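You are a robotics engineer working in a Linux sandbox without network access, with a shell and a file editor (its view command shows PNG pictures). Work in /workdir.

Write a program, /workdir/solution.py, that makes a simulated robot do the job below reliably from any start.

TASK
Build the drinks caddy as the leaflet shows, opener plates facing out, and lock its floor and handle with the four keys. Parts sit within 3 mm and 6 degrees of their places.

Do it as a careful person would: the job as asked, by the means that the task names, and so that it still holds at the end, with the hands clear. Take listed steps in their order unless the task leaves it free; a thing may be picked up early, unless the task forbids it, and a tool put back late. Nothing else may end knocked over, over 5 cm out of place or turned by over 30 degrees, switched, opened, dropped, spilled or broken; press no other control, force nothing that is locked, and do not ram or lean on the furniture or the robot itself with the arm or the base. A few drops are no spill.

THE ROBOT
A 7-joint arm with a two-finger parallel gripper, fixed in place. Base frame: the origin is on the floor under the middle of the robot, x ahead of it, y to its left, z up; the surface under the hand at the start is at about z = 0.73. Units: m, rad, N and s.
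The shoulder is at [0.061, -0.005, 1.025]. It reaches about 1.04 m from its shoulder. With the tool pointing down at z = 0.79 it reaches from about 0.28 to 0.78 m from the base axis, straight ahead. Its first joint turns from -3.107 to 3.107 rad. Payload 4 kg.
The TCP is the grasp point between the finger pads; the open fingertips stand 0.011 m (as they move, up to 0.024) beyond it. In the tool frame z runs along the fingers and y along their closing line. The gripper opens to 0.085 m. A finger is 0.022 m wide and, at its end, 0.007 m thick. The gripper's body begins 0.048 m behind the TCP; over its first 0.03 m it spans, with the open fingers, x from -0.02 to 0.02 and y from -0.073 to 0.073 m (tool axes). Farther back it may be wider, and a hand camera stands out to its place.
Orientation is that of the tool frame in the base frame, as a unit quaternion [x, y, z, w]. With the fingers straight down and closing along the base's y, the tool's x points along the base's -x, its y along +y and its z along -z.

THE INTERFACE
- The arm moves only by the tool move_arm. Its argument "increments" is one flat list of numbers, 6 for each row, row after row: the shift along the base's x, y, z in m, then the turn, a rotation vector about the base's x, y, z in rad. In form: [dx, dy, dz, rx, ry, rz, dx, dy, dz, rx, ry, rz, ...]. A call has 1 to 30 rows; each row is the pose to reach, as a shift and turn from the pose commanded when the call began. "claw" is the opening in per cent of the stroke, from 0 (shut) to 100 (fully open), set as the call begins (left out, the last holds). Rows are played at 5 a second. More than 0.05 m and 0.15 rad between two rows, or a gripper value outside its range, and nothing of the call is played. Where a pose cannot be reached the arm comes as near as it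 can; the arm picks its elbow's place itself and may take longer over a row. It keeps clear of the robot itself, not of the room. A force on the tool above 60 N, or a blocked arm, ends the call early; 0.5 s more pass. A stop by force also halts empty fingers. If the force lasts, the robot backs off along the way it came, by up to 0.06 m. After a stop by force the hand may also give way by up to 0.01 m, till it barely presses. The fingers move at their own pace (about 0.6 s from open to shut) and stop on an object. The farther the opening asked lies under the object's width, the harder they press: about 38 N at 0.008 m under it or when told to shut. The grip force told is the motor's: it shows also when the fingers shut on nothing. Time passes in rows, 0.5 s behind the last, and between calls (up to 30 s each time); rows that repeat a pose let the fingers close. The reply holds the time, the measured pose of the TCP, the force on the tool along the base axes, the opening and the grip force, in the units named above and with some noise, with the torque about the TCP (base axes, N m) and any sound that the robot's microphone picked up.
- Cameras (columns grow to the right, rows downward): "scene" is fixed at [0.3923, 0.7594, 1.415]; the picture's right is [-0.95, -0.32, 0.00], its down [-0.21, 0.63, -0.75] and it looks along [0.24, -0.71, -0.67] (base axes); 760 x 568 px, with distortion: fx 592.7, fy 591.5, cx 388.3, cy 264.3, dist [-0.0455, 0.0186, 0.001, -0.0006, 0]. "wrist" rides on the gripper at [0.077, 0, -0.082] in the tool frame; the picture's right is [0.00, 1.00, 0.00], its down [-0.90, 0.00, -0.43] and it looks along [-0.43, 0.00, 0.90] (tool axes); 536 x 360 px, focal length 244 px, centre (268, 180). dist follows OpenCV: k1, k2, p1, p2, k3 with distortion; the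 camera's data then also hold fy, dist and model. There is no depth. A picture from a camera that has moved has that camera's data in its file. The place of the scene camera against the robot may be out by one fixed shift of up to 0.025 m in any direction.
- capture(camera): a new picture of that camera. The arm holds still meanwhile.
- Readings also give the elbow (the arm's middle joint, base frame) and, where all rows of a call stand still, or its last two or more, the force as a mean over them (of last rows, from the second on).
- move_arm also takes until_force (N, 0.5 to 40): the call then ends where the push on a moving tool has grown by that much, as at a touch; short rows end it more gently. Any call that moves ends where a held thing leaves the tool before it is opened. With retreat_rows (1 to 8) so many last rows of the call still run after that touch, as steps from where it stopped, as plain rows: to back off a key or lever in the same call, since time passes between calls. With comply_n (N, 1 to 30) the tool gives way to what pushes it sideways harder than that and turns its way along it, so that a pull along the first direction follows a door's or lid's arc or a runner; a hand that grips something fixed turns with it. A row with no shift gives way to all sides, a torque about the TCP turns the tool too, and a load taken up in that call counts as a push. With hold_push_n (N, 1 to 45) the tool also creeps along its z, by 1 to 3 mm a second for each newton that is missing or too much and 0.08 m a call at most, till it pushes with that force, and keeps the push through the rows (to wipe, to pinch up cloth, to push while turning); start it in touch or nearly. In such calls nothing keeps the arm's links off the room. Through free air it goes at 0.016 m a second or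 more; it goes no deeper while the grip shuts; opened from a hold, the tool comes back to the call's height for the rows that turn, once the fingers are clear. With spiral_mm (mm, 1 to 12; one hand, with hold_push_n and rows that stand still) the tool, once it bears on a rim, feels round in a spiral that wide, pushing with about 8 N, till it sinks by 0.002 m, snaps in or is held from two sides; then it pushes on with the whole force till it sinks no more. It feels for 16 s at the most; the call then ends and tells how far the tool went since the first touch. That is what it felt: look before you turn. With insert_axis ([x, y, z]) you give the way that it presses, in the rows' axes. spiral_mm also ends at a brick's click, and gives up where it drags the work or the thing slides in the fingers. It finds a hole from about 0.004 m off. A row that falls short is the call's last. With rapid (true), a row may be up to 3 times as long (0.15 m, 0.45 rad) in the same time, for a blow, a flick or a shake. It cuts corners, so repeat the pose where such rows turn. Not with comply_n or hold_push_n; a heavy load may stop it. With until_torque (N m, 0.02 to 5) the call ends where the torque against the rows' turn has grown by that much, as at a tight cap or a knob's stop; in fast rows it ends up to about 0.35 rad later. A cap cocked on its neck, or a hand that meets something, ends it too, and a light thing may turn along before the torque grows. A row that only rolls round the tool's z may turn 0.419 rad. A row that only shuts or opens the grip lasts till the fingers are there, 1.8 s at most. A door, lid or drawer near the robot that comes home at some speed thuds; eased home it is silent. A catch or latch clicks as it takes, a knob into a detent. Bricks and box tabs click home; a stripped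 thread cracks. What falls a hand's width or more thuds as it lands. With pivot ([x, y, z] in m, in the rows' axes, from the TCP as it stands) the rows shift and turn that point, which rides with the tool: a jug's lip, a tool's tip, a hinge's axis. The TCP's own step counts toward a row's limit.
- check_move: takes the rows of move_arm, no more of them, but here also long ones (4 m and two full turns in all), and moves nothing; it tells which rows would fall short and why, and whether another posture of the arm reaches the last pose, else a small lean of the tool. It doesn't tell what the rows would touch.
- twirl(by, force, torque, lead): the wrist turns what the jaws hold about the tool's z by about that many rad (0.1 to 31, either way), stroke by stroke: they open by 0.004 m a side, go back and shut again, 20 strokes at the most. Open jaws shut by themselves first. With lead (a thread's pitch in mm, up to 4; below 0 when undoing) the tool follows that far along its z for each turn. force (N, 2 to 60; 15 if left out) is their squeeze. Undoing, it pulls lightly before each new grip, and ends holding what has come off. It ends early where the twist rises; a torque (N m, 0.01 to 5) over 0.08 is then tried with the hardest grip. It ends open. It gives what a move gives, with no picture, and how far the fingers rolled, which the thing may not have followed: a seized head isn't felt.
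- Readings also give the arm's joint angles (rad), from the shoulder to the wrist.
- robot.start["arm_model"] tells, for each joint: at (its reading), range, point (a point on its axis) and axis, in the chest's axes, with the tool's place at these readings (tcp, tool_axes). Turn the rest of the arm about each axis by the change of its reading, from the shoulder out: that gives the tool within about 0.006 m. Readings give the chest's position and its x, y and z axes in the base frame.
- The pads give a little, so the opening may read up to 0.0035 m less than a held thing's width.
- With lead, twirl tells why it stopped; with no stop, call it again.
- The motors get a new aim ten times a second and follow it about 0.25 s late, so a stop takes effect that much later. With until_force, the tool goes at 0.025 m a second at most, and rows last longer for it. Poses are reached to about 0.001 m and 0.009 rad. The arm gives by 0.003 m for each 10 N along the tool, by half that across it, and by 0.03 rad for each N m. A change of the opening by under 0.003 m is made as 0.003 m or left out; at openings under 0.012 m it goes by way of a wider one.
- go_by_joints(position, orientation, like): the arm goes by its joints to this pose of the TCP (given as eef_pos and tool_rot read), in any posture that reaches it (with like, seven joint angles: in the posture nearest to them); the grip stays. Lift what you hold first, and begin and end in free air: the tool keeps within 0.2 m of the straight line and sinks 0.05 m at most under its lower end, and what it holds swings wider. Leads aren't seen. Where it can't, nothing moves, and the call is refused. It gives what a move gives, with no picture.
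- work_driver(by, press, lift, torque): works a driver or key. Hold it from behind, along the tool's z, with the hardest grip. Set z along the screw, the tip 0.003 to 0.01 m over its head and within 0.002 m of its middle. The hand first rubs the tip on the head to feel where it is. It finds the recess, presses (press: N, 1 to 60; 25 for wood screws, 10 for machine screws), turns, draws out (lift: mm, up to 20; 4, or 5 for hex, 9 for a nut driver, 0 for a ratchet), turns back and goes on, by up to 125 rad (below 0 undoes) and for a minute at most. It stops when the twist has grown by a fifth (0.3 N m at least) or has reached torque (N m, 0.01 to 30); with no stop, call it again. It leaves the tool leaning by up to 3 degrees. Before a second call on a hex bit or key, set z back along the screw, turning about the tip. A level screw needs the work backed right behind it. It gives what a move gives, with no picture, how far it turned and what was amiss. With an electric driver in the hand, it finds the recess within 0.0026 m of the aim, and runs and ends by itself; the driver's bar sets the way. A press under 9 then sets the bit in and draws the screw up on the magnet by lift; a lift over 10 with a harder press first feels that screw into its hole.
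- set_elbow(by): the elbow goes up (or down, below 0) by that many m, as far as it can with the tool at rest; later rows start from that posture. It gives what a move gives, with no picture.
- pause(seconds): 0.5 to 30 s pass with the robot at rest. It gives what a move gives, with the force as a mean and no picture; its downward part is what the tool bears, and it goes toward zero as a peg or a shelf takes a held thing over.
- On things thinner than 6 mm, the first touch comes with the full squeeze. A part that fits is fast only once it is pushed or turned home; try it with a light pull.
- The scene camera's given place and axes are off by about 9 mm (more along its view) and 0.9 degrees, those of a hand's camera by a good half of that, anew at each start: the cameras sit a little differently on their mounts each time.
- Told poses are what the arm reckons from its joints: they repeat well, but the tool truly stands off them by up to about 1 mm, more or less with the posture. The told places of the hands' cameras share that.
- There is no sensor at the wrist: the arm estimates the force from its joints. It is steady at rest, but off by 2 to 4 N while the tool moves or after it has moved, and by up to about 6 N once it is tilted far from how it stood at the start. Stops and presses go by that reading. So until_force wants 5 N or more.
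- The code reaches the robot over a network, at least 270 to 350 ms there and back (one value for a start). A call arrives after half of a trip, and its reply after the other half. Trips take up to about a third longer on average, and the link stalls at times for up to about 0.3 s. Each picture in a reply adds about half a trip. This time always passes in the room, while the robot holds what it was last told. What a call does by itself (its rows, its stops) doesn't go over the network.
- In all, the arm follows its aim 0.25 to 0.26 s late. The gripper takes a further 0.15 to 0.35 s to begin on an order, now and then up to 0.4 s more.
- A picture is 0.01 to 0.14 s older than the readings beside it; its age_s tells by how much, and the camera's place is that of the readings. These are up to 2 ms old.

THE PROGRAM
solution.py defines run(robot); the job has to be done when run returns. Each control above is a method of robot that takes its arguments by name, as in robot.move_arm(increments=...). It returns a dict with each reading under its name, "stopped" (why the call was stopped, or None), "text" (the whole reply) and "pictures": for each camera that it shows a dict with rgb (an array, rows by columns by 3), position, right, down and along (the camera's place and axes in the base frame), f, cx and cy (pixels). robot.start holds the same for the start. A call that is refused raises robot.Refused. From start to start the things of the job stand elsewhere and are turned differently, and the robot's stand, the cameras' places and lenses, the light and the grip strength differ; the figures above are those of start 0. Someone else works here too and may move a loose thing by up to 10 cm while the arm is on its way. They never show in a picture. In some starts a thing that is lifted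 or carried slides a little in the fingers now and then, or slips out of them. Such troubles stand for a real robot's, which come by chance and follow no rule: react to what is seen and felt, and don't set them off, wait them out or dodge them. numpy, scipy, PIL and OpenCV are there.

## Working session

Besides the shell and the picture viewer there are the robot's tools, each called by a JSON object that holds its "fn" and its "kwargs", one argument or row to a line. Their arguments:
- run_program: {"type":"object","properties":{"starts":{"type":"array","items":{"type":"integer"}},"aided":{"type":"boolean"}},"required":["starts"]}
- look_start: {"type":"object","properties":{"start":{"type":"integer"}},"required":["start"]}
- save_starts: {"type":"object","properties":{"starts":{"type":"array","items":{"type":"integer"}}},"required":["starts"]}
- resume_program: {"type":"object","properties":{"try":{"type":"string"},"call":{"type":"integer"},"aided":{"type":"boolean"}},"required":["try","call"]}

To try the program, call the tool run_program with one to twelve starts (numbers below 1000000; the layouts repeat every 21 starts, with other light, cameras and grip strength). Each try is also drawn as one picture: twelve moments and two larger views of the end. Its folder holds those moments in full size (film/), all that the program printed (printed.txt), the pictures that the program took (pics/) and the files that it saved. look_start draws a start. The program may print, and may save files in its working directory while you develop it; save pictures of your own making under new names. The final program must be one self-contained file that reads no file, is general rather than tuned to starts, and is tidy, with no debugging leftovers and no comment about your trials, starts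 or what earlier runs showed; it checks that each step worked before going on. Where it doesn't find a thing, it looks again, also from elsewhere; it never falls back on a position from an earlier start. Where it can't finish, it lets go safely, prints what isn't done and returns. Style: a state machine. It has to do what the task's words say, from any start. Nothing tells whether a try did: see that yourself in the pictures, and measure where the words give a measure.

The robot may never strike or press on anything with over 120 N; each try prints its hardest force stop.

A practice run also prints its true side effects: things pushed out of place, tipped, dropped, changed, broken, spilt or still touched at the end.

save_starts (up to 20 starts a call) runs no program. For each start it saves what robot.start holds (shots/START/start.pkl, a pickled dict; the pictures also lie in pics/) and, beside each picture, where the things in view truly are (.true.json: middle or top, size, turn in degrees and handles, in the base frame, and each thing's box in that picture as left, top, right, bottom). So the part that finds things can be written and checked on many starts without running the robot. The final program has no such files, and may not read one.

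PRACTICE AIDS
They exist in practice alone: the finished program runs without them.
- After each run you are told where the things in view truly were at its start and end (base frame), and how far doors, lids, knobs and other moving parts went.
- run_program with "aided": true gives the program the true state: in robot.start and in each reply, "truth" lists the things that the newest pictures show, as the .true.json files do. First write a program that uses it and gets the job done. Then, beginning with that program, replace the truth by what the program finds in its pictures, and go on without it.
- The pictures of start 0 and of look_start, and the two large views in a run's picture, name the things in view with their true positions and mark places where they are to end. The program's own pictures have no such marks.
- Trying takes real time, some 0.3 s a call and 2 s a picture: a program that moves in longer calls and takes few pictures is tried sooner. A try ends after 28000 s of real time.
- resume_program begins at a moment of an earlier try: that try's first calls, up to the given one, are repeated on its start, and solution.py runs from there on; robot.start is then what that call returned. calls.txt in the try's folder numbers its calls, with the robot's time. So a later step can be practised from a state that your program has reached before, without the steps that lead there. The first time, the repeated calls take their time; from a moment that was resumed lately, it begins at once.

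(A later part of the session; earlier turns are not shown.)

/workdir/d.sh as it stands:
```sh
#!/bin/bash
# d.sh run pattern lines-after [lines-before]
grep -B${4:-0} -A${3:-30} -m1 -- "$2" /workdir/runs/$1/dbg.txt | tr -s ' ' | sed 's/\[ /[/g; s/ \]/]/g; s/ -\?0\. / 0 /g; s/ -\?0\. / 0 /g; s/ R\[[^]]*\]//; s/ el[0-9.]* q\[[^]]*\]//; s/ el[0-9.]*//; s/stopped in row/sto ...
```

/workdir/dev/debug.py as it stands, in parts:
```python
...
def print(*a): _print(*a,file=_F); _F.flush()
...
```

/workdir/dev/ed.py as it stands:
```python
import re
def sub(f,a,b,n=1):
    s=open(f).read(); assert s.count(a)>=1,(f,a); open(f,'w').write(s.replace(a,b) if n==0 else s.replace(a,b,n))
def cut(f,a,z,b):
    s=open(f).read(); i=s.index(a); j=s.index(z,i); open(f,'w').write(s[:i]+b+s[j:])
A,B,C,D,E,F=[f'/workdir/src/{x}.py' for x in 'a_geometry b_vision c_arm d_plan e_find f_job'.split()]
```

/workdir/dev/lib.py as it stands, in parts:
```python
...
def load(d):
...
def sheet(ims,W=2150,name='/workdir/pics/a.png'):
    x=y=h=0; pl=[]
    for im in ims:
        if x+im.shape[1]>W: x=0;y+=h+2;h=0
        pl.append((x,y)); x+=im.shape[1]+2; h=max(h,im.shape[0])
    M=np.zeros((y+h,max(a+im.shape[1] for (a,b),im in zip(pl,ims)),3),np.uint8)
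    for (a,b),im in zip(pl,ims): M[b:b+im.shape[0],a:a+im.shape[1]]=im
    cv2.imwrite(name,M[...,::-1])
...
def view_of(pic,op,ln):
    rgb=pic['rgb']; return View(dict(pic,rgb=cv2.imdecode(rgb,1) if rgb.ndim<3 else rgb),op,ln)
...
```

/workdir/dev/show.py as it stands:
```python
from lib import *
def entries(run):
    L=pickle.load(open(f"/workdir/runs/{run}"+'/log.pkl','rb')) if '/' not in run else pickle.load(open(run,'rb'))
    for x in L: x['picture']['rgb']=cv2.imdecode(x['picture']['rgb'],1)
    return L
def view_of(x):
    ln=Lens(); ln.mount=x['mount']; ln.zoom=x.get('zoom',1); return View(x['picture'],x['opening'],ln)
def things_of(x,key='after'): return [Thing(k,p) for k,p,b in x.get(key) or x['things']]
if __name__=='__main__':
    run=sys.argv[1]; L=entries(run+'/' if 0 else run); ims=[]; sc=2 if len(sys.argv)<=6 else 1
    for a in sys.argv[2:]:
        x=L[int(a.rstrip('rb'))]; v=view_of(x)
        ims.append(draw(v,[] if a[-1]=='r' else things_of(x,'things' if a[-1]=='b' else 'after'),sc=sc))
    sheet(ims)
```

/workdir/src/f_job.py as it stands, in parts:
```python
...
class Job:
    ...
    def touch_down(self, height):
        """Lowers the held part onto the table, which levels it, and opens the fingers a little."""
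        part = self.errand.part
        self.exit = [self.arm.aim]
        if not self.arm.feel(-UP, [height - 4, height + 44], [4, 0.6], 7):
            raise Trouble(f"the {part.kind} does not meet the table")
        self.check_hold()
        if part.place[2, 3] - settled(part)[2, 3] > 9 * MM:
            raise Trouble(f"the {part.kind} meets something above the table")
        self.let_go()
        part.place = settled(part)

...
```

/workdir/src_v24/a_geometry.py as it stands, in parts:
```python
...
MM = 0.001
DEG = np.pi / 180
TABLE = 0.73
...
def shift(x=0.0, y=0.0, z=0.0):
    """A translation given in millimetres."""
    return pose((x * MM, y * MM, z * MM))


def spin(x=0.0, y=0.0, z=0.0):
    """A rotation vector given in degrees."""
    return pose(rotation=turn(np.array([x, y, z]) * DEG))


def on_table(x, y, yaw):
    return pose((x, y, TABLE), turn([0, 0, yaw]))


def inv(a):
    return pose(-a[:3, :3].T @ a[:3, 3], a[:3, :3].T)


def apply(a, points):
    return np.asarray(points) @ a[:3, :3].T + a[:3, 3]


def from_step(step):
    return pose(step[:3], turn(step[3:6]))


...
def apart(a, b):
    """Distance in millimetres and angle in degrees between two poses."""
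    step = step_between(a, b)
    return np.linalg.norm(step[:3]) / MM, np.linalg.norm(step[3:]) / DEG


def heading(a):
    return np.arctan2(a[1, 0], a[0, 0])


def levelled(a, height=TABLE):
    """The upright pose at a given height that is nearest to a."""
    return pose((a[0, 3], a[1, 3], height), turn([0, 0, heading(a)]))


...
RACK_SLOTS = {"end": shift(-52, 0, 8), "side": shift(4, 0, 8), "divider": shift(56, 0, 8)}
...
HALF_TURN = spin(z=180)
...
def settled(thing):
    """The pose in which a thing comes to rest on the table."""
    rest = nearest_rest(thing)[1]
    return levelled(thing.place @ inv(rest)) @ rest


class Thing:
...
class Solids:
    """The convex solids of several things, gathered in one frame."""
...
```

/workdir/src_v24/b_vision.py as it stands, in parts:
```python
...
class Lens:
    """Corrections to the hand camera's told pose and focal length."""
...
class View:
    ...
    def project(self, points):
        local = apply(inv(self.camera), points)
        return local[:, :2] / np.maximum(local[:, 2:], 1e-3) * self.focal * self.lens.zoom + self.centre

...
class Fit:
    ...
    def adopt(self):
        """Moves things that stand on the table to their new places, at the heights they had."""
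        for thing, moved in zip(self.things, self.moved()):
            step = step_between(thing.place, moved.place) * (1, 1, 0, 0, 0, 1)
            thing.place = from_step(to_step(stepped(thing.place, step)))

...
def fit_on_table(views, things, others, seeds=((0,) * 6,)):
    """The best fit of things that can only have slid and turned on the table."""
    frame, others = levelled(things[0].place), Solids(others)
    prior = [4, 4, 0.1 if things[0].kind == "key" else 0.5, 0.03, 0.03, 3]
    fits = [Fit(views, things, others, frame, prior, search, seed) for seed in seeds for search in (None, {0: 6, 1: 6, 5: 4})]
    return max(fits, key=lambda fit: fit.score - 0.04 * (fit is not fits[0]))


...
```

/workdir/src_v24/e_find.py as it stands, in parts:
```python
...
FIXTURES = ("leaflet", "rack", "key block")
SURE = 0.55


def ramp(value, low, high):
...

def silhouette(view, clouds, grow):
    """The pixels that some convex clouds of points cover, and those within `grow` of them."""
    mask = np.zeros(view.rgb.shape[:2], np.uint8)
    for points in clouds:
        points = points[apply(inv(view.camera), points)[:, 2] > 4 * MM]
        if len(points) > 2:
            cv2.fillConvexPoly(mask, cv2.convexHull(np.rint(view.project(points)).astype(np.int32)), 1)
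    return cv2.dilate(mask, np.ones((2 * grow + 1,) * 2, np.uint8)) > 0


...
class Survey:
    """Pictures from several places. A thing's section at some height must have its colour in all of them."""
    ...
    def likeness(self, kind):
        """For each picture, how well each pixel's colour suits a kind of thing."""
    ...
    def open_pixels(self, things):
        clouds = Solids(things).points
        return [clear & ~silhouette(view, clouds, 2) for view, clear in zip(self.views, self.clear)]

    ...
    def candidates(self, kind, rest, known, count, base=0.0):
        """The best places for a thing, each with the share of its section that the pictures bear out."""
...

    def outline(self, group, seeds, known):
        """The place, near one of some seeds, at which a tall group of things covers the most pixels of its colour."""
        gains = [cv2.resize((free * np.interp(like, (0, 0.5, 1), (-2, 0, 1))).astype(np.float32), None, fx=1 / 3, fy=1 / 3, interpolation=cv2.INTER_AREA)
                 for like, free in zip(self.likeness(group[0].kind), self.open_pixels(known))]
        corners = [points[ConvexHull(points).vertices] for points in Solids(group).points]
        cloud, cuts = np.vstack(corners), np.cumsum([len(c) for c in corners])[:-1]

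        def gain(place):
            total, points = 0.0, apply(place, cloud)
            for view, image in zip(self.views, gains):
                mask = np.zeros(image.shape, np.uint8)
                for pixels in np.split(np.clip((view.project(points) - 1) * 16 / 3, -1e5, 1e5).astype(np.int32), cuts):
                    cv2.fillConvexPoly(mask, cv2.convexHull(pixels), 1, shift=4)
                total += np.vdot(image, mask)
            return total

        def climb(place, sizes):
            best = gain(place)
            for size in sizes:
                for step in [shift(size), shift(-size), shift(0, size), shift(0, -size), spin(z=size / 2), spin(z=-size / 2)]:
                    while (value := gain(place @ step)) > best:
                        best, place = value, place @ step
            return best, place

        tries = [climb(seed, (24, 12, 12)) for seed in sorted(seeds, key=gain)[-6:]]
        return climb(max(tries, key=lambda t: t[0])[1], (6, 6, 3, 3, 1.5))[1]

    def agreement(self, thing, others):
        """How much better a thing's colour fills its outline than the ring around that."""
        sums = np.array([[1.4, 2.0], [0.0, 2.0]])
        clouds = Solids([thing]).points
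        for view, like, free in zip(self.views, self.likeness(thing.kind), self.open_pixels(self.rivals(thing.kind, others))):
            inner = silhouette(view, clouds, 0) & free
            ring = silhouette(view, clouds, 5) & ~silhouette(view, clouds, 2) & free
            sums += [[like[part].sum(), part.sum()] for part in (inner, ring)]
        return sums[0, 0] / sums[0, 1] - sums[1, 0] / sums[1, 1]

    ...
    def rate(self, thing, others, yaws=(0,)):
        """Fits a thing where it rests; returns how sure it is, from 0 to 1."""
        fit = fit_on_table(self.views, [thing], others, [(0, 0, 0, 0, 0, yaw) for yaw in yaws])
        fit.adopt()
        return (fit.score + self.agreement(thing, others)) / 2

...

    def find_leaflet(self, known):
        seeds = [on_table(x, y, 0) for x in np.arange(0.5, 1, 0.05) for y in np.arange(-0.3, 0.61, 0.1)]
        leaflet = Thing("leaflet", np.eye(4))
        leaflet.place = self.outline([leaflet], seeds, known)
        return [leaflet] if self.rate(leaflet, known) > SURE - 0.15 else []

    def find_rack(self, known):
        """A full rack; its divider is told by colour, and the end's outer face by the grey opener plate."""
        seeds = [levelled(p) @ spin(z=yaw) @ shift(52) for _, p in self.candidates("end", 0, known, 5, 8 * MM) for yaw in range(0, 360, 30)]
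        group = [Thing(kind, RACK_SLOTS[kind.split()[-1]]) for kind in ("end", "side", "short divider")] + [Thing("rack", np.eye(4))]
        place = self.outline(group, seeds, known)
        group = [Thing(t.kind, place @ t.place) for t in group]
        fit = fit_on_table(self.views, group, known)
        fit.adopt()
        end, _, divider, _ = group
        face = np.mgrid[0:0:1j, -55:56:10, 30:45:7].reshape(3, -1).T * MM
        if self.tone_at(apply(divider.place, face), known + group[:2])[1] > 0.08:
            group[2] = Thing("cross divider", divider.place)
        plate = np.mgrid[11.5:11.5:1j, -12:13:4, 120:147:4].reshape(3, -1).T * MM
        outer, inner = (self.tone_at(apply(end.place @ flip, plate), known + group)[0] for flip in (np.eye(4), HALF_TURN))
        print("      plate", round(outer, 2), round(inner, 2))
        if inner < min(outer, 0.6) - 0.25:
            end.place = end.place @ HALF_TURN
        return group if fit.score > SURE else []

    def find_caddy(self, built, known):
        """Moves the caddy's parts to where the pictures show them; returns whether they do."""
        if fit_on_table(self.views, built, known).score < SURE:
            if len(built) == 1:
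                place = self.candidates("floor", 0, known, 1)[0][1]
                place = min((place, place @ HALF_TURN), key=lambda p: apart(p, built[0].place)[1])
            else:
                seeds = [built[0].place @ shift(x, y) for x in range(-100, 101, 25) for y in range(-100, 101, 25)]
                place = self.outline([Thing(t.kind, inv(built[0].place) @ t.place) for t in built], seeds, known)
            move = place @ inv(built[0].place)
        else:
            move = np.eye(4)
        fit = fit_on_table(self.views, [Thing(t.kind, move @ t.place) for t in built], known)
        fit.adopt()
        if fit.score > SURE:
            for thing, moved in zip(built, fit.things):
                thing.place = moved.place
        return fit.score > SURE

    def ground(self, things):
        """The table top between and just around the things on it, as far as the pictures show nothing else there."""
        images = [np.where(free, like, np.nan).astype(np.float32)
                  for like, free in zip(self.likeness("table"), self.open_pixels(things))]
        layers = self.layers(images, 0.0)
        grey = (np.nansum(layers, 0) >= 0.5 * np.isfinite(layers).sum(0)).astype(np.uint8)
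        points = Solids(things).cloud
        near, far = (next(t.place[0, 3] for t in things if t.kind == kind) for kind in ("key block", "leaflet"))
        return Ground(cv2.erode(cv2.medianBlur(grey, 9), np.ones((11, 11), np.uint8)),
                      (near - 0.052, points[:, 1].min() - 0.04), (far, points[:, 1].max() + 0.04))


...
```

```bash
cd /workdir && for r in 028_start149 028_start154; do W=150 ./d.sh $r "approach : the handle is not" 1 14; echo; done; W=190 ./d.sh 028_start152 "== cross divider" 110 | grep -v "^\[.*picture" | cut -c1-150 | tail -n 95
```

```text
try key 0.4 [0.5 -0.1 0.7] [0. 1. 0.]
try key 0.4 [0.6 -0.1 0.7] [0. 1. 0.]
try key 0.5 [0.6 -0.1 0.7] [0. 0 -1.]
try key 0.3 [0.7 -0.4 0.7] [0. 0 -1.]
[24] 66s m10 [26.9 -56.2 0.0 0 0.0 70.0] -> [0.576, 0.08, 1.028] F[-2.8, 0.5, -1.6] w30.4 
[25] 68s m4 [-0.0 -0.0 -170.2 -0.0 0 -0.0] -> [0.5762, 0.0792, 0.8572] F[-1.9, -0.7, 0.7] w30.4 
[26] picture 8
stock []
choose
== handle's spot on the table: handle at [0.746, 0.075, 0.7] merit 8.3 grip [0. 0 31.5] z [0. 0 -1.]
[27] 72s m1 [0. 0 0 0 0 0.] c45 -> [0.5765, 0.0785, 0.8571] F[-1.7, -1.0, 1.0] w38.4 
[28] 75s m13 [170.2 -5.0 0.2 -7.9 7.7 90.5] -> [0.7469, 0.0737, 0.8578] F[0.2, 0.0, 0.4] w38.4 
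[29] 76s m2 [-0.1 0.2 -56.2 -0.0 -0.0 -0.1] -> [0.7467, 0.0742, 0.8022] F[-1.9, 0.3, 2.0] w38.4 
[30] picture 9
!! trouble in approach : the handle is not where it was
recover

release
[245] 499s m1 [0. 0 0 0 0 0.] c18 -> [0.5767, 0.1394, 0.8561] F[0.0, -0.2, -0.9] w14.7 
[246] 501s m4 [0. 0 40. 0 0 -0.] -> [0.5762, 0.1394, 0.8966] F[-2.1, -0.4, 0.1] w14.7 
check
[247] picture 61
refit floor x8 score 0.9 n749 off [0.6 -0.1 0.8 -0.0 0.0 0.0]
seated 0.9 0.9 110 [-0.1 -2.2 3. 0 -0.1 0.1]
choose
== handle's first end: handle at [0.706, 0.06, 0.7] merit 8.2 grip [-42.6 0 26.4] z [0.6 0 -0.7]
[248] 503s m2 [-0.2 -0.1 60.6 0.0 -0.0 0.1] -> [0.5758, 0.1387, 0.9576] F[-0.8, -1.5, 0.1] w14.7 
[249] 505s m1 [0. 0 0 0 0 0.] c45 -> [0.5763, 0.1388, 0.957] F[-1.1, -1.6, 0.0] w38.1 
[250] 507s m5 [133.6 -121.7 -0.2 34.9 0.6 8.1] -> [0.7098, 0.0178, 0.9559] F[-0.2, -2.1, -1.6] w38.1 
[251] 508s m4 [-0.0 -0.1 -160. 0.0 -0.0 -0.0] -> [0.7099, 0.0176, 0.7976] F[0.7, -0.2, 0.7] w38.1 
[252] picture 62
!! trouble in approach : the handle is not where it was
recover

== cross divider: cross divider at [0.538, 0.545, 0.738] merit 5.3 grip [0. -16.9 52.9] z [-0. -0.2 -0.9]
[246] 481s m2 [-0.4 -0.4 80.3 -0.0 -0.0 0.0] -> [0.5277, 0.2298, 0.9438] F[-0.4, 0.5, -0.9] w16.8 
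[247] 482s m1 [0. 0 0 0 0 0.] c28 -> [0.5276, 0.2298, 0.9434] F[-0.4, 0.6, -0.9] w24.1 
[248] 485s m8 [23.6 324.9 -0.1 0.1 0.0 -52.6] -> [0.5517, 0.5546, 0.9426] F[-1.7, -0.1, 0.1] w24.1 
[249] 486s m3 [-0.1 0.0 -112.2 -0.0 -0.0 0.0] -> [0.5511, 0.5546, 0.8309] F[-1.0, 0.6, -1.2] w24.1 
refit cross divider x1 score 0.8 n193 off [-0.0 0.4 1.0 0 0 -0.1]
[251] 488s m1 [-0.2 -0.2 0 0 0 0.] -> [0.5511, 0.5546, 0.8308] F[-0.5, 1.5, 0.3] w24.1 
take
[252] 490s m8 [0. 0 -40. 0 0 0.] u12 -> [0.5504, 0.5546, 0.7908] F[-1.9, 1.4, 1.2] w24.1 
[253] 492s m1 [0. 0 0 0 0 0.] c0 -> [0.5505, 0.5547, 0.7913] F[-1.7, 1.2, 1.2] w6.0 
lift
[254] 493s m3 [0. 0 35. 0 0 0.] -> [0.5507, 0.5546, 0.826] F[-0.6, 0.2, -0.9] w6.0 
carry
[255] 496s m8 [-19.0 -22.2 210.9 0.1 -0.0 0.0] -> [0.5318, 0.5317, 1.036] F[-1.6, -0.3, -1.7] w6.0 
[256] 499s m11 [83.7 -314.0 0.2 -0.2 0.0 -37.8] -> [0.6158, 0.2184, 1.0373] F[-0.9, 0.6, -1.3] w6.0 
slid? 0.9 0.9 [-0. -0.0 0.0 0 0 0.0]
refit_hold cross divider x1 score 0.9 n125 off [-0. -0.0 0.0 0 0 0.0]
[258] 502s m5 [-0.0 -0.1 -140.1 -0.0 -0.0 0.0] -> [0.6152, 0.2185, 0.8968] F[-1.1, 1.2, -0.6] w6.0 
align
slid? 0.9 0.9 [-0.0 0.0 -0.0 0 0 -0.0]
refit_hold cross divider x1 score 0.9 n125 off [-0.0 0.0 -0.0 0 0 -0.0]
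refit floor x7 score 0.6 n672 off [-0.1 0.3 -0.0 0.0 0.0 0.3]
[260] 503s m1 [-0.2 -0.1 -14. 0.0 0.0 0.2] -> [0.6153, 0.2179, 0.8828] F[-0.9, -0.1, -0.7] w6.0 
slid? 0.9 0.9 [-0.0 0 -0.0 0 0 0.]
refit_hold cross divider x1 score 0.9 n127 off [-0.0 0 -0.0 0 0 0.]
refit floor x7 score 0.7 n720 off [-0.2 0.1 0.0 0.0 0 0.0]
[262] 505s m1 [-0.1 -0.2 0 0 0 0.] -> [0.6154, 0.2176, 0.8831] F[-0.9, 0.4, -1.1] w6.0 
insert
[263] 512s m30 [0.0 2.1 -6.1 0 0 -0.] u15 -> [0.6153, 0.2195, 0.8769] F[-1.3, -0.2, -1.1] w6.0 
[264] 518s m22 [-0.0 -2. -8.9 -0.0 0.0 -0.0] u15 -> [0.6152, 0.2181, 0.868] F[0.1, 2.3, -0.2] w6.0 
slid? 0.9 0.9 [-0.0 -0.0 -0.0 0 0 0.0]
refit_hold cross divider x1 score 0.9 n127 off [-0.0 -0.0 -0.0 0 0 0.0]
gone [14.5 14.6] of 11.5
[266] 525s m30 [0.6 -2.1 -14.6 -0.0 0.0 -0.0] u15 -> [0.6157, 0.2159, 0.8533] F[-1.5, 1.6, 0.3] w6.0 
[267] 530s m23 [-0.6 1.9 -4.4 0.0 -0.0 0.0] u15 -> [0.6148, 0.2177, 0.8492] F[-1.1, 0.7, 0.2] w6.0 
slid? 0.8 0.8 [0.4 0.1 -0.3 0.0 8.6 -0.0]
refit_hold cross divider x1 score 0.8 n127 off [0.4 0.1 -0.3 0.0 8.6 -0.0]
gone [24.5 45.9] of 30.5
!! retry the cross divider does not go in
[269] 533s m5 [0.1 0 33.9 0.0 0.0 -0.0] -> [0.6161, 0.2181, 0.8832] F[-1.6, 1.5, -2.0] w6.0 
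[270] 534s m1 [-0.2 -0.1 -0.0 0.0 0.0 -0.0] -> [0.615, 0.217, 0.8824] F[-1.4, -0.2, -1.8] w6.0 
align
slid? 0.8 0.8 [0. -0.1 -0.0 0 -0.0 0.0]
refit_hold cross divider x1 score 0.8 n126 off [0. -0.1 -0.0 0 -0.0 0.0]
refit floor x7 score 0.7 n723 off [0.2 0.2 0.5 0 0 0.1]
!! retry the cross divider keeps sliding in the fingers
reseat
[272] 537s m5 [-0.4 -0.3 140.4 -0.0 0.0 0.0] -> [0.6144, 0.2172, 1.0233] F[-0.4, 0.1, -1.8] w6.0 
[273] 541s m13 [59.9 -253.7 -0.0 6.8 6.5 -90.5] -> [0.6741, -0.0362, 1.0234] F[-1.7, 0.6, 0.4] w6.0 
slid? 0.8 0.9 [0.0 0.0 -2.9 0 -7.3 -0.0]
refit_hold cross divider x1 score 0.8 n126 off [0.0 -0.0 0.0 0 -0.0 0.0]
[275] 544s m7 [0.1 -0.0 -208.4 -0.0 -0.0 0.0] -> [0.6751, -0.0367, 0.8153] F[-0.7, -0.6, -0.2] w6.0 
[276] 546s m30 [0. 0 -41.8 0 0 0.] u7 -> [0.6752, -0.0361, 0.7919] F[-1.3, 0.0, 0.9] w6.0 stop 8: force
!! trouble in reseat : the cross divider meets something above the table
recover
[277] 547s m1 [0. 0 0 0 0 0.] c0 -> [0.6752, -0.0365, 0.7919] F[-1.7, -0.1, 0.2] w6.0 
[278] 549s m3 [-0.5 -0.5 23.0 0.2 0.1 0.] -> [0.6741, -0.0367, 0.8148] F[-1.0, 1.3, -0.8] w6.0 
search
[279] 551s m8 [-0.4 -0.0 229.5 0.0 0.2 -0.0] -> [0.6736, -0.0372, 1.0439] F[-2.0, 0.5, -0.9] w6.0 
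[280] 555s m13 [-48.7 -133.1 0.1 -17.4 -17.4 90.4] -> [0.625, -0.1702, 1.0439] F[-0.6, 0.0, -0.7] w6.0 
[282] 558s m6 [-179.9 0.0 0.2 0.0 0.0 0.0] -> [0.4446, -0.1704, 1.0441] F[-0.2, 2.1, -2.1] w6.0 
[284] 562s m13 [180.1 320.1 0.0 0.0 -0.0 0.1] -> [0.625, 0.1502, 1.0446] F[-1.9, 0.2, -1.3] w6.0 
[286] 565s m6 [-179.9 -0.0 0.3 0.0 -0.0 -0.0] -> [0.4451, 0.1497, 1.0451] F[-0.3, 0.6, -0.3] w6.0 
[288] 568s m11 [-19.9 320.0 0.1 0.0 0.0 -0.0] -> [0.4245, 0.47, 1.0448] F[-0.9, -0.1, -1.5] w6.0 
[290] 571s m6 [160.2 -20. 0.1 0.0 -0.0 -0.0] -> [0.5851, 0.4497, 1.0447] F[-1.2, 0.4, -0.2] w6.0 
list_things
stock []
reseat
[292] 579s m17 [89.3 -486.4 0.3 17.5 17.1 -90.3] -> [0.6745, -0.0362, 1.0449] F[-1.0, 0.4, 0.0] w6.0 
slid? 0.9 0.9 [0.1 0.0 0.0 0 -0.0 0.0]
refit_hold cross divider x1 score 0.9 n126 off [0.1 0.0 0.0 0 -0.0 0.0]
[294] 582s m8 [0.0 0.0 -230.3 -0.0 -0.0 0.1] -> [0.6753, -0.0369, 0.8143] F[-1.1, 0.4, 0.6] w6.0 
[295] 588s m30 [0. 0 -41.8 0 0 0.] u7 -> [0.6749, -0.0363, 0.7825] F[-2.2, 0.1, 0.7] w6.0 stop 24: force
[296] 589s m1 [0. 0 0 0 0 0.] c18 -> [0.6748, -0.0365, 0.7821] F[-1.6, 1.7, 0.8] w14.8 
refit cross divider x1 score 0.7 n208 off [-0.3 0 0.3 0 0 0.0]
[298] 591s m2 [-0.1 0.7 0.4 -8.1 0.4 -0.] -> [0.6745, -0.0363, 0.7836] F[-0.4, 0.3, -0.4] w14.8 
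[299] 593s m1 [0. 0 0 0 0 0.] c0 -> [0.6745, -0.0359, 0.7833] F[-0.1, 0.5, -1.0] w6.0 
lift
[300] 594s m3 [0. 0 35. 0 0 0.] -> [0.6741, -0.0357, 0.8185] F[-0.1, -1.5, -1.4] w6.0 
carry
[301] 597s m8 [-0.4 0.0 219.3 0.2 0.0 0.1] -> [0.674, -0.0355, 1.0374] F[0.1, 1.4, -2.1] w6.0 
[302] 600s m13 [-58.2 253.2 0.0 0 -0.2 90.6] -> [0.616, 0.2173, 1.0375] F[-1.8, 0.7, -0.1] w6.0 
slid? 0.8 0.9 [-1.8 0.0 -3.8 0 0.3 -0.0]
refit_hold cross divider x1 score 0.8 n123 off [0. 0.0 0 0 0 -0.0]
[304] 603s m5 [-0.0 0.1 -139.9 0.1 -0.0 -0.] -> [0.6164, 0.2176, 0.898] F[-2.0, 0.3, -0.2] w6.0 
align
slid? 0.8 0.8 [-2.3 0.0 -3.3 0 -0.5 -0.0]
refit_hold cross divider x1 score 0.8 n123 off [0. -0.0 0 0 0 -0.0]
refit floor x7 score 0.7 n672 off [0.3 -0.0 -0.1 0 0.0 0.1]
[306] 605s m1 [-0.1 0.3 -14.1 -0.0 0.0 0.0] -> [0.6158, 0.2182, 0.8837] F[-1.4, -0.9, 0.0] w6.0 
slid? 0.8 0.9 [-1.8 0.0 -4.4 0 0.6 0.0]
refit_hold cross divider x1 score 0.8 n123 off [0. 0 0 0 0 -0.]
```

```bash
cd /workdir && grep -H "end rack is" runs/*/dbg.txt | cut -c1-150 | head -5; grep -H "caddy floor is" runs/*/dbg.txt | awk -F: '{print $1}' | uniq -c; for d in runs/02[1-8]*; do grep -B12 "trouble in approach" $d/dbg.txt | grep -E "^==|trouble in approach" | cut -c1-90 | head -2 | tr '\n' ' ' | grep . | sed "s|^|$(basename $d) |"; done; ls runs/028_start149
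```

```text
runs/019_start35/dbg.txt:    ?? end rack is 11 mm off the model: [0.556, 0.485, 0.743] yaw -78.0 tilt 0
runs/019_start35/dbg.txt:    ?? end rack is 22 mm off the model: [0.556, 0.496, 0.743] yaw -82.0 tilt 0
runs/019_start35/dbg.txt:    ?? end rack is 33 mm off the model: [0.557, 0.507, 0.743] yaw -85.0 tilt 0
runs/019_start35/dbg.txt:    ?? end rack is 44 mm off the model: [0.558, 0.518, 0.743] yaw -87.0 tilt 0
runs/019_start35/dbg.txt:    ?? end rack is 55 mm off the model: [0.559, 0.529, 0.743] yaw -90.0 tilt 0
      1 runs/016_start25/dbg.txt
      1 runs/017_start35/dbg.txt
      1 runs/017_start58/dbg.txt
      8 runs/019_start35/dbg.txt
      1 runs/019_start72/dbg.txt
      7 runs/021_start105/dbg.txt
      1 runs/021_start111/dbg.txt
      1 runs/021_start113/dbg.txt
      1 runs/021_start115/dbg.txt
      2 runs/022_start117/dbg.txt
      1 runs/022_start119/dbg.txt
      1 runs/022_start120/dbg.txt
      7 runs/022_start122/dbg.txt
      2 runs/022_start127/dbg.txt
      1 runs/023_start129/dbg.txt
      2 runs/023_start130/dbg.txt
      1 runs/023_start132/dbg.txt
      1 runs/023_start135/dbg.txt
      1 runs/023_start136/dbg.txt
      1 runs/023_start137/dbg.txt
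     27 runs/mock1/dbg.txt
021_start105 == floor's site: floor at [0.658, 0.154, 0.73] merit 8.5 grip [-98.     0.    29.13] z [ 0 !! trouble in approach : the floor is not where it was 
021_start108 == handle's spot on the table: handle at [0.693, 0.16, 0.73] merit 7.0 grip [40.    0.   3 !! trouble in approach : the handle is not where it was 
021_start112 == handle's first end: handle at [0.708, 0.075, 0.73] merit 8.2 grip [-42.69   0.    26.42 !! trouble in approach : the handle is not where it was 
022_start122 == floor's site: floor at [0.675, 0.098, 0.73] merit 8.5 grip [98.    0.   29.13] z [ 0. - !! trouble in approach : the floor is not where it was 
023_start129 == handle's spot on the table: handle at [0.694, 0.161, 0.73] merit 7.7 grip [ 0.    0.    !! trouble in approach : the handle is not where it was 
023_start130 == handle's first end: handle at [0.691, 0.212, 0.73] merit 2.4 grip [-42.69   0.    26.42 !! trouble in approach : the handle is not where it was 
024_start144 == handle: handle at [0.51, 0.219, 0.903] merit 8.6 grip [45.83  0.   28.66] z [ 0.17 -0.  !! trouble in approach : the floor is not where it was 
024_start147 == far side: side at [0.65, -0.185, 0.738] merit 8.6 grip [-0.   16.   72.48] z [ 0. -0. - !! trouble in approach : the side is not where it was 
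028_start146 == right end: end at [0.071, 0.354, 0.738] merit 8.7 grip [ -0.    0.  189.4] z [ 0. -0. - !! trouble in approach : the end is not where it was 
028_start149 == handle's spot on the table: handle at [0.746, 0.075, 0.73] merit 8.3 grip [ 0.    0.    !! trouble in approach : the handle is not where it was 
028_start154 == handle's first end: handle at [0.706, 0.06, 0.73] merit 8.2 grip [-42.69   0.    26.42] !! trouble in approach : the handle is not where it was 
calls.txt
dbg.txt
film
film.png
log.pkl
pics
printed.txt
solution.py
```

```bash
cd /workdir/dev && cat > k2.py <<'EOF'
from show import *
import os
out={}
for f in sorted(glob.glob('/workdir/runs/02[1-48]*/log.pkl')):
    d=f.split('/')[-2]; L=pickle.load(open(f,'rb'))
    i=next((i for i,x in enumerate(L) if x.get('state')=='approach'),None)
    if i is None: print('skip',d); continue
    T=[(k,p) for k,p,b in L[i]['things']]
    if d=='028_start146':
        r=on_table(0.533,-0.173,-83*DEG)@spin(z=0)
        for j,k in zip(range(6,10),('end','side','divider',None)): T[j]=(T[j][0],r@(RACK_SLOTS[k] if k else np.eye(4)))
    out[d]=dict(pics=[(x['picture'],x['opening']) for x in L[:8]],things=T,mount=L[i]['mount'],zoom=L[i]['zoom'])
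pickle.dump(out,open('surveys2.pkl','wb')); print(len(out))
print([(k,p[:3,3].round(3).tolist()) for k,p in out['028_start146']['things'][6:10]])
EOF
OMP_NUM_THREADS=1 python k2.py
cat > k3.py <<'EOF'
from lib import *
import lib
lib.print=lambda *a:None
S=pickle.load(open('surveys2.pkl','rb')); names=list(S)[int(sys.argv[1])::2]
for d in names:
    s=S[d]; ln=Lens(); ln.mount,ln.zoom=s['mount'],s['zoom']
    V=[view_of(p,o,ln) for p,o in s['pics']]; T=[Thing(*t) for t in s['things']]
    sv=Survey(V,T[:1]); known=[t for t in T if t.kind in('floor','leaflet')]; o=d[4:]; t0=time.time()
    for k in range(2):
        g=sv.find_rack(known)
        if not g: o+=' NONE'; break
        f=fit_on_table(V,g,known); e=min(apart(g[0].place,t.place) for t in T if t.kind=='end')
        o+=f' | {f.score:.2f} n{f.count} {e[0]:.0f}mm {e[1]:.0f}d {g[2].kind[:5]}'+(' BAD' if max(e)>4 else ''); known+=g
    print(o,f'{time.time()-t0:.0f}s',flush=True)
EOF
cat > e12.py <<'EOF'
from ed import *
sub(E,'''        seeds = [levelled(p) @ spin(z=yaw) @ shift(52) for _, p in self.candidates("end", 0, known, 5, 8 * MM) for yaw in range(0, 360, 30)]
''','''        spots = np.mgrid[0.42:0.85:0.06, -0.35:0.62:0.06].reshape(2, -1).T
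        seeds = [on_table(x, y, yaw * DEG) for x, y in spots for yaw in range(0, 360, 30)]
''')
sub(F,'''        if part.place[2, 3] - settled(part)[2, 3] > 9 * MM:''','''        if Solids([part]).cloud[:, 2].min() > TABLE + 9 * MM:''')
EOF
python e12.py; export OMP_NUM_THREADS=1; (timeout 560 python k3.py 0 > k30.txt 2>&1 & timeout 560 python k3.py 1 > k31.txt 2>&1; wait); cat k30.txt k31.txt
```

```text
51
[('end', [0.527, -0.121, 0.738]), ('side', [0.533, -0.177, 0.738]), ('short divider', [0.54, -0.229, 0.738]), ('rack', [0.533, -0.173, 0.73])]
start105 | 0.91 n2019 1mm 0d cross | 0.93 n1327 1mm 0d short 3s
start107 | 0.95 n1704 1mm 0d cross | 0.93 n1156 1mm 0d short 3s
start109 | 0.94 n1442 0mm 0d short | 0.92 n1420 1mm 0d cross 3s
start111 | 0.96 n1558 0mm 1d short | 0.95 n1038 1mm 0d cross 3s
start113 | 0.93 n1890 0mm 1d cross | 0.94 n1225 0mm 0d short 3s
start115 | 0.95 n2005 0mm 0d cross | 0.96 n1408 1mm 0d short 3s
start117 | 0.95 n1848 2mm 0d cross | 0.95 n1584 1mm 0d short 3s
start119 | 0.93 n1516 1mm 0d cross | 0.95 n1208 1mm 0d short 3s
start122 | 0.95 n1822 1mm 1d cross | 0.96 n1368 1mm 0d short 3s
start124 | 0.96 n1199 1mm 0d short NONE 2s
start127 | 0.93 n1255 1mm 0d short | 0.93 n1303 1mm 0d cross 3s
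start129 | 0.96 n1451 0mm 0d cross | 0.96 n1160 0mm 0d short 3s
start131 | 0.96 n1420 0mm 0d short | 0.94 n1625 0mm 0d cross 3s
start133 | 0.95 n1691 1mm 0d cross | 0.93 n1210 0mm 0d short 3s
start135 | 0.93 n1368 0mm 0d short | 0.92 n1746 1mm 0d cross 3s
start137 | 0.93 n1610 1mm 0d cross | 0.95 n1500 0mm 0d short 3s
start139 | 0.94 n2134 0mm 0d cross | 0.93 n1157 0mm 0d short 3s
start141 | 0.93 n1561 0mm 0d short | 0.93 n1138 0mm 0d cross 3s
start143 | 0.94 n1850 0mm 0d cross | 0.94 n1355 0mm 0d short 3s
start145 NONE 1s
start148 | 0.91 n1264 1mm 0d cross | 0.94 n1231 1mm 0d short 3s
start149 | 0.96 n1903 1mm 0d cross | 0.96 n1180 0mm 0d short 3s
start151 | 0.94 n1505 0mm 0d short | 0.94 n1381 0mm 0d cross 3s
start153 | 0.95 n1034 1mm 0d cross NONE 2s
start155 | 0.95 n1890 0mm 0d cross | 0.96 n1232 0mm 0d short 3s
start157 | 0.94 n2063 1mm 0d cross | 0.94 n1494 0mm 0d short 3s
start106 | 0.94 n1298 0mm 0d short | 0.93 n1333 1mm 0d cross 3s
start108 | 0.96 n1471 1mm 1d cross | 0.96 n1153 0mm 0d short 3s
start110 | 0.94 n1447 1mm 1d short | 0.92 n1627 1mm 0d cross 3s
start112 | 0.95 n1674 1mm 0d cross | 0.94 n1231 1mm 0d short 3s
start114 | 0.94 n1790 0mm 0d cross | 0.93 n1417 0mm 0d short 3s
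start116 | 0.93 n1572 0mm 0d cross | 0.95 n1490 0mm 0d short 3s
start118 | 0.93 n2033 1mm 0d cross | 0.93 n1066 1mm 0d short 3s
start121 | 0.92 n1692 1mm 0d cross | 0.89 n1162 1mm 0d short 3s
start123 | 0.95 n1771 1mm 0d short | 0.94 n952 1mm 0d cross 3s
start126 | 0.94 n2068 1mm 0d cross | 0.93 n1366 1mm 0d short 3s
start128 | 0.96 n1872 1mm 0d cross NONE 3s
start130 | 0.93 n1383 1mm 0d cross | 0.94 n1493 1mm 0d short 3s
start132 | 0.96 n1542 1mm 0d short | 0.92 n1064 1mm 0d cross 3s
start134 | 0.94 n1914 1mm 0d cross | 0.95 n1235 1mm 0d short 3s
start136 | 0.96 n2076 0mm 0d cross | 0.97 n1483 0mm 0d short 3s
start138 | 0.95 n1800 1mm 0d cross | 0.94 n1615 1mm 0d short 3s
start140 | 0.93 n1545 1mm 0d cross | 0.95 n1164 0mm 0d short 3s
start142 | 0.88 n1801 2mm 0d cross NONE 3s
start144 | 0.95 n1658 1mm 0d short | 0.91 n980 1mm 0d cross 3s
start147 | 0.95 n1333 1mm 0d short | 0.93 n2048 1mm 0d cross 3s
start146 | 0.92 n1921 0mm 0d cross | 0.91 n1094 1mm 0d short 3s
start150 | 0.97 n1474 1mm 0d cross | 0.97 n1175 0mm 0d short 3s
start152 | 0.93 n1417 0mm 0d short | 0.91 n1649 0mm 0d cross 3s
start154 | 0.96 n1662 0mm 0d cross | 0.94 n1173 0mm 0d short 3s
start156 | 0.95 n1766 0mm 0d cross | 0.94 n1368 0mm 0d short 3s
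```

```bash
cd /workdir/dev && cat > e13.py <<'EOF'
from ed import *
cut(E,'    def outline(self, group, seeds, known):','    def agreement(','''    def outlines(self, group, seeds, known, steps=SLIDES):
        """Places near some seeds, the best first, at which a group of things covers the most pixels of its colour."""
        gains = [cv2.resize((free * np.interp(like, (0, 0.5, 1), (-2, 0, 1))).astype(np.float32), None,
                            fx=1 / 3, fy=1 / 3, interpolation=cv2.INTER_AREA)
                 for like, free in zip(self.likeness(group[0].kind), self.open_pixels(known))]
        corners = [points[ConvexHull(points).vertices] for points in Solids(group).points]
        cloud, cuts = np.vstack(corners), np.cumsum([len(c) for c in corners])[:-1]

        def gain(place):
            total, points = 0.0, apply(place, cloud)
            for view, image in zip(self.views, gains):
                mask = np.zeros(image.shape, np.uint8)
                for pixels in np.split(np.clip((view.project(points) - 1) * 16 / 3, -1e5, 1e5).astype(np.int32), cuts):
                    cv2.fillConvexPoly(mask, cv2.convexHull(pixels), 1, shift=4)
                total += np.vdot(image, mask)
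            return total

        def climb(place, sizes):
            best = gain(place)
            for step in [from_step(np.multiply(step, sense * size)) for size in sizes for step in steps for sense in (1, -1)]:
                while (value := gain(place @ step)) > best:
                    best, place = value, place @ step
            return best, place

        tries, taken = [climb(seed, (24, 12, 12)) for seed in sorted(seeds, key=gain)[-30:]], []
        for _, place in sorted(tries, key=lambda t: -t[0]):
            if len(taken) < 8 and all(max(apart(place, other)) > 12 for other in taken):
                taken.append(place)
                yield climb(place, (6, 6, 3, 3, 1.5))[1]

''')
sub(E,'''SURE = 0.55
''','''SURE = 0.55
SLIDES = [(MM, 0, 0, 0, 0, 0), (0, MM, 0, 0, 0, 0), (0, 0, 0, 0, 0, DEG / 2)]
''')
cut(E,'    def find_leaflet(self, known):','        end, _, divider, _ = group','''    def find_group(self, group, seeds, known, enough):
        """A tall group of things on the table, given in its own frame, as it stands near one of some seeds."""
        for place in self.outlines(group, seeds, known):
            fit = fit_on_table(self.views, [Thing(t.kind, place @ t.place) for t in group], known)
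            if fit.score > enough and fit.count > 100:
                fit.adopt()
                return fit.things
        return []

    def find_leaflet(self, known):
        seeds = [on_table(x, y, 0) for x in np.arange(0.5, 1, 0.05) for y in np.arange(-0.3, 0.61, 0.1)]
        leaflet = Thing("leaflet", np.eye(4))
        leaflet.place = next(self.outlines([leaflet], seeds, known))
        return [leaflet] if self.rate(leaflet, known) > SURE - 0.15 else []

    def find_rack(self, known):
        """A full rack; its divider is told by colour, and the end's outer face by the grey opener plate."""
        spots = np.mgrid[0.42:0.85:0.06, -0.35:0.62:0.06].reshape(2, -1).T
        seeds = [on_table(x, y, yaw * DEG) for x, y in spots for yaw in range(0, 360, 30)]
        group = [Thing(kind, shift(52) @ RACK_SLOTS[kind.split()[-1]]) for kind in ("end", "side", "short divider")]
        group = self.find_group(group + [Thing("rack", shift(52))], seeds, known, 0.7)
        if not group:
            return []
''')
sub(E,'''        return group if fit.score > SURE else []
''','''        return group
''')
cut(E,'''        if fit_on_table(self.views, built, known).score < SURE:''','    def ground(self, things):','''        fit, frame = fit_on_table(self.views, built, known), built[0].place
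        if fit.score > SURE:
            fit.adopt()
            return True
        if len(built) == 1:
            floor = Thing("floor", self.candidates("floor", 0, known, 1)[0][1])
            floor.place = min((floor.place, floor.place @ HALF_TURN), key=lambda p: apart(p, frame)[1])
            found = [floor] if self.rate(floor, known) > SURE else []
        else:
            seeds = [frame @ shift(x, y) for x in range(-100, 101, 25) for y in range(-100, 101, 25)]
            found = self.find_group([Thing(t.kind, inv(frame) @ t.place) for t in built], seeds, known, SURE)
        for thing, moved in zip(built, found):
            thing.place = moved.place
        return bool(found)

''')
EOF
python e13.py; export OMP_NUM_THREADS=1; (timeout 560 python k3.py 0 > k30.txt 2>&1 & timeout 560 python k3.py 1 > k31.txt 2>&1; wait); cat k30.txt k31.txt | grep -c '|.*|'; cat k30.txt k31.txt | grep -E 'NONE|BAD|Error|0\.[5-8]. n|146'; tail -n 2 k30.txt
```

```text
49
start121 | 0.92 n1692 1mm 0d cross | 0.89 n1162 1mm 0d short 3s
start128 | 0.96 n1872 1mm 0d cross NONE 5s
start142 | 0.89 n1801 2mm 0d cross NONE 5s
start146 | 0.92 n1921 0mm 0d cross | 0.91 n1094 1mm 0d short 3s
start155 | 0.95 n1890 0mm 0d cross | 0.96 n1232 0mm 0d short 3s
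start157 | 0.94 n2063 1mm 0d cross | 0.94 n1494 0mm 0d short 3s
```

```bash
cd /workdir/dev && cat > k4.py <<'EOF'
from lib import *
S=pickle.load(open('surveys2.pkl','rb')); ims=[]
for d in ['023_start128','024_start142']:
    s=S[d]; ln=Lens(); ln.mount,ln.zoom=s['mount'],s['zoom']
    V=[view_of(p,o,ln) for p,o in s['pics']]; T=[Thing(*t) for t in s['things']]
    sv=Survey(V,T[:1]); known=[t for t in T if t.kind in('floor','leaflet')]
    known+=sv.find_rack(known); print([(t.place[:3,3].round(3).tolist(),round(heading(t.place)/DEG)) for t in T if t.kind=='end'])
    spots = np.mgrid[0.42:0.85:0.06, -0.35:0.62:0.06].reshape(2, -1).T
    seeds = [on_table(x, y, yaw * DEG) for x, y in spots for yaw in range(0, 360, 30)]
    group = [Thing(kind, shift(52) @ RACK_SLOTS[kind.split()[-1]]) for kind in ("end", "side", "short divider")]+[Thing("rack", shift(52))]
    for p in sv.outlines(group,seeds,known):
        f=fit_on_table(V,[Thing(t.kind,p@t.place) for t in group],known); print(p[:3,3].round(3).tolist(),round(heading(p)/DEG),round(f.score,2))
    for v,l,fr in list(zip(V,sv.likeness('end'),sv.open_pixels(known)))[:6]:
        ims.append(cv2.resize(np.vstack([v.rgb,np.dstack([l*255*fr,l*255*fr,l*255*fr+~fr*120])]).astype(np.uint8),None,fx=.62,fy=.62))
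sheet(ims)
EOF
OMP_NUM_THREADS=1 python k4.py
```

```text
      plate 0.39 0.85
[([0.615, 0.319, 0.738], 65), ([0.714, -0.185, 0.738], -104)]
[0.87, 0.574, 0.73] -168 0.11
[0.789, 0.574, 0.73] -10 0.11
[0.862, 0.625, 0.73] -108 0.08
[0.849, 0.62, 0.73] -91 0.17
[0.843, 0.621, 0.73] -96 0.15
[0.865, 0.574, 0.73] -167 0.12
[0.849, 0.62, 0.73] -90 0.18
[0.781, 0.573, 0.73] -8 0.1
      plate 0.4 0.83
[([0.59, 0.327, 0.738], 85), ([0.574, -0.168, 0.738], -111)]
[0.753, 0.644, 0.73] -108 0.07
[0.761, 0.628, 0.73] -108 0.05
[0.778, 0.595, 0.73] -153 0.07
[0.8, 0.573, 0.73] -168 0.07
[0.791, 0.595, 0.73] -153 0.1
[0.808, 0.57, 0.73] -171 0.06
[0.752, 0.567, 0.73] 1 0.04
[0.753, 0.572, 0.73] -11 0.05
```

View /workdir/pics/a.png

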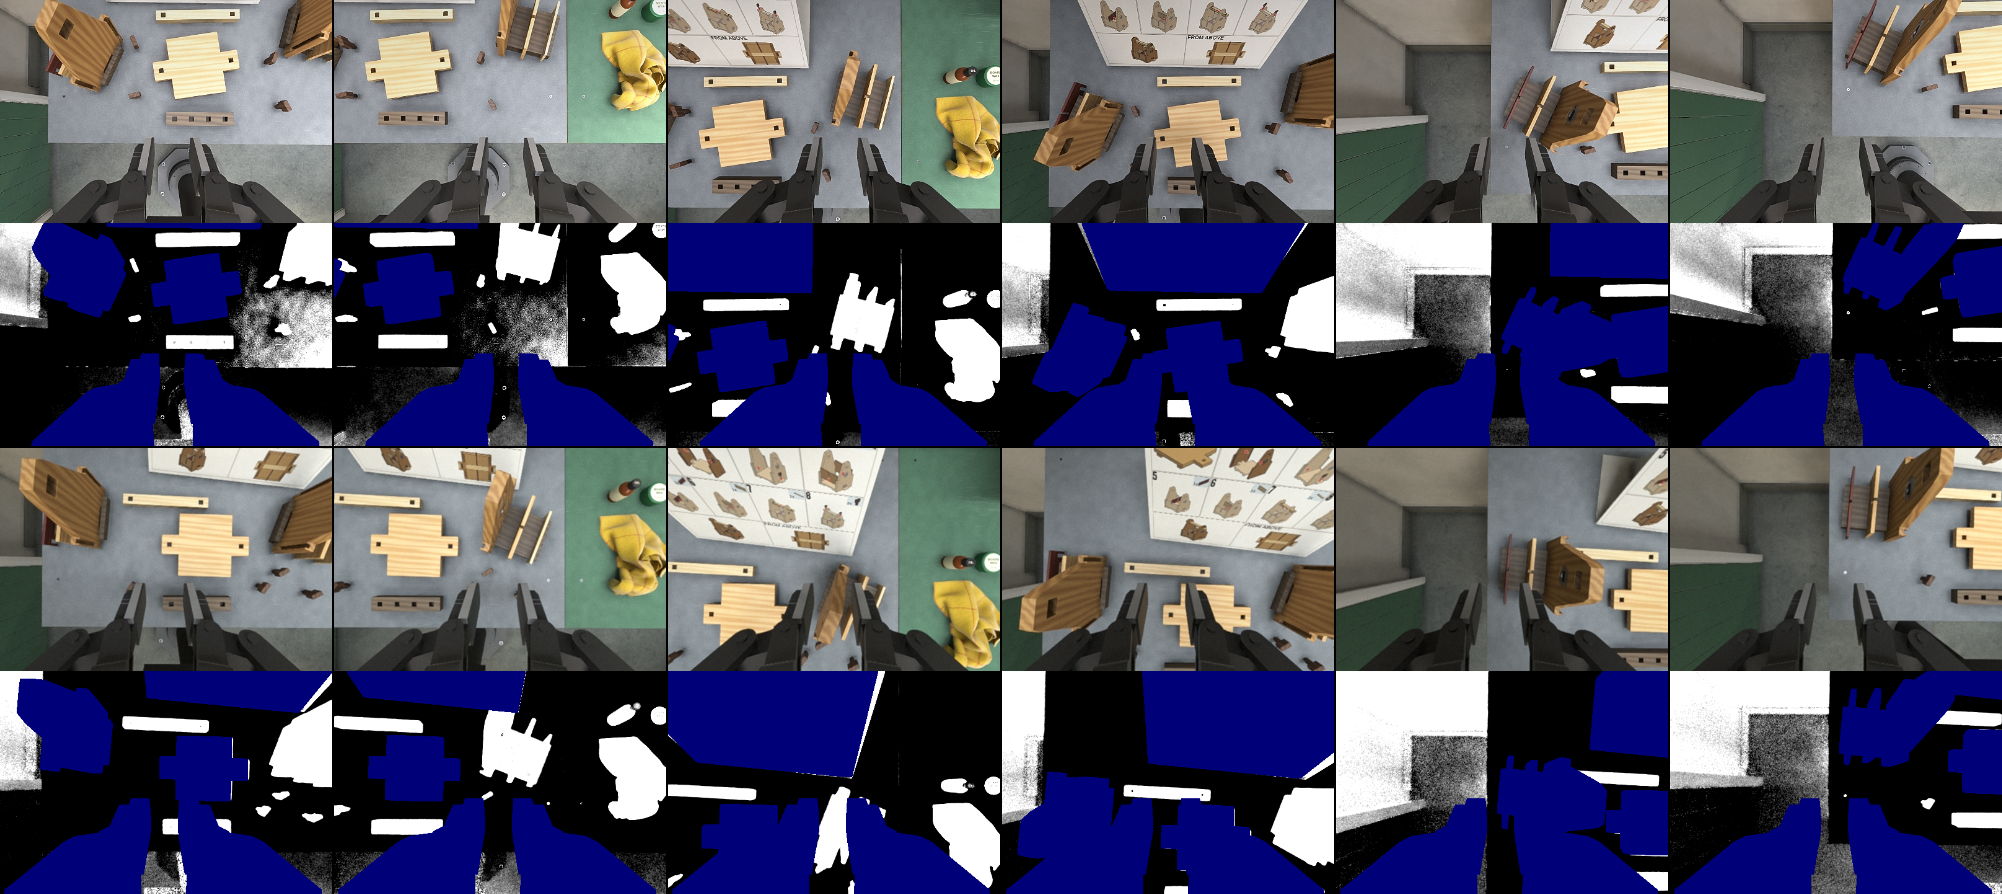

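```bash
cd /workdir/dev && cat > e14.py <<'EOF'
from ed import *
cut(E,'''        tries, taken = [climb(seed, (24, 12, 12))''','    def agreement(','''        tries = [climb(seed, (24, 12, 12)) for seed in spread(sorted(seeds, key=gain, reverse=True), 40, room)]
        for place in spread([place for _, place in sorted(tries, key=lambda t: -t[0])], 16, room * 0.7):
            yield climb(place, (6, 6, 3, 3, 1.5))[1]

''')
sub(E,'def outlines(self, group, seeds, known, steps=SLIDES):','def outlines(self, group, seeds, known, steps=SLIDES, room=85):')
sub(E,'''def silhouette(view, clouds, grow):''','''def spread(places, count, room):
    """The first of some places, passing over those within `room` millimetres and degrees of an earlier one."""
    taken = []
    for place in places:
        if len(taken) < count and all(max(apart(place, other)) > room for other in taken):
            taken.append(place)
    return taken


def silhouette(view, clouds, grow):''')
EOF
python e14.py; export OMP_NUM_THREADS=1; (timeout 560 python k3.py 0 > k30.txt 2>&1 & timeout 560 python k3.py 1 > k31.txt 2>&1; wait); cat k30.txt k31.txt | grep -c '|.*|'; cat k30.txt k31.txt | grep -E 'NONE|BAD|Error|0\.[5-8]. n|146| [5-9]s| [0-9][0-9]s'; tail -n 2 k30.txt
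```

```text
49
start129 | 0.96 n1160 0mm 0d short NONE 7s
start121 | 0.92 n1692 1mm 0d cross | 0.89 n1162 1mm 0d short 4s
start142 | 0.89 n1801 2mm 0d cross NONE 7s
start146 | 0.92 n1921 0mm 0d cross | 0.91 n1094 1mm 0d short 4s
start155 | 0.95 n1890 0mm 0d cross | 0.96 n1232 0mm 0d short 4s
start157 | 0.94 n2063 1mm 0d cross | 0.94 n1494 0mm 0d short 4s
```

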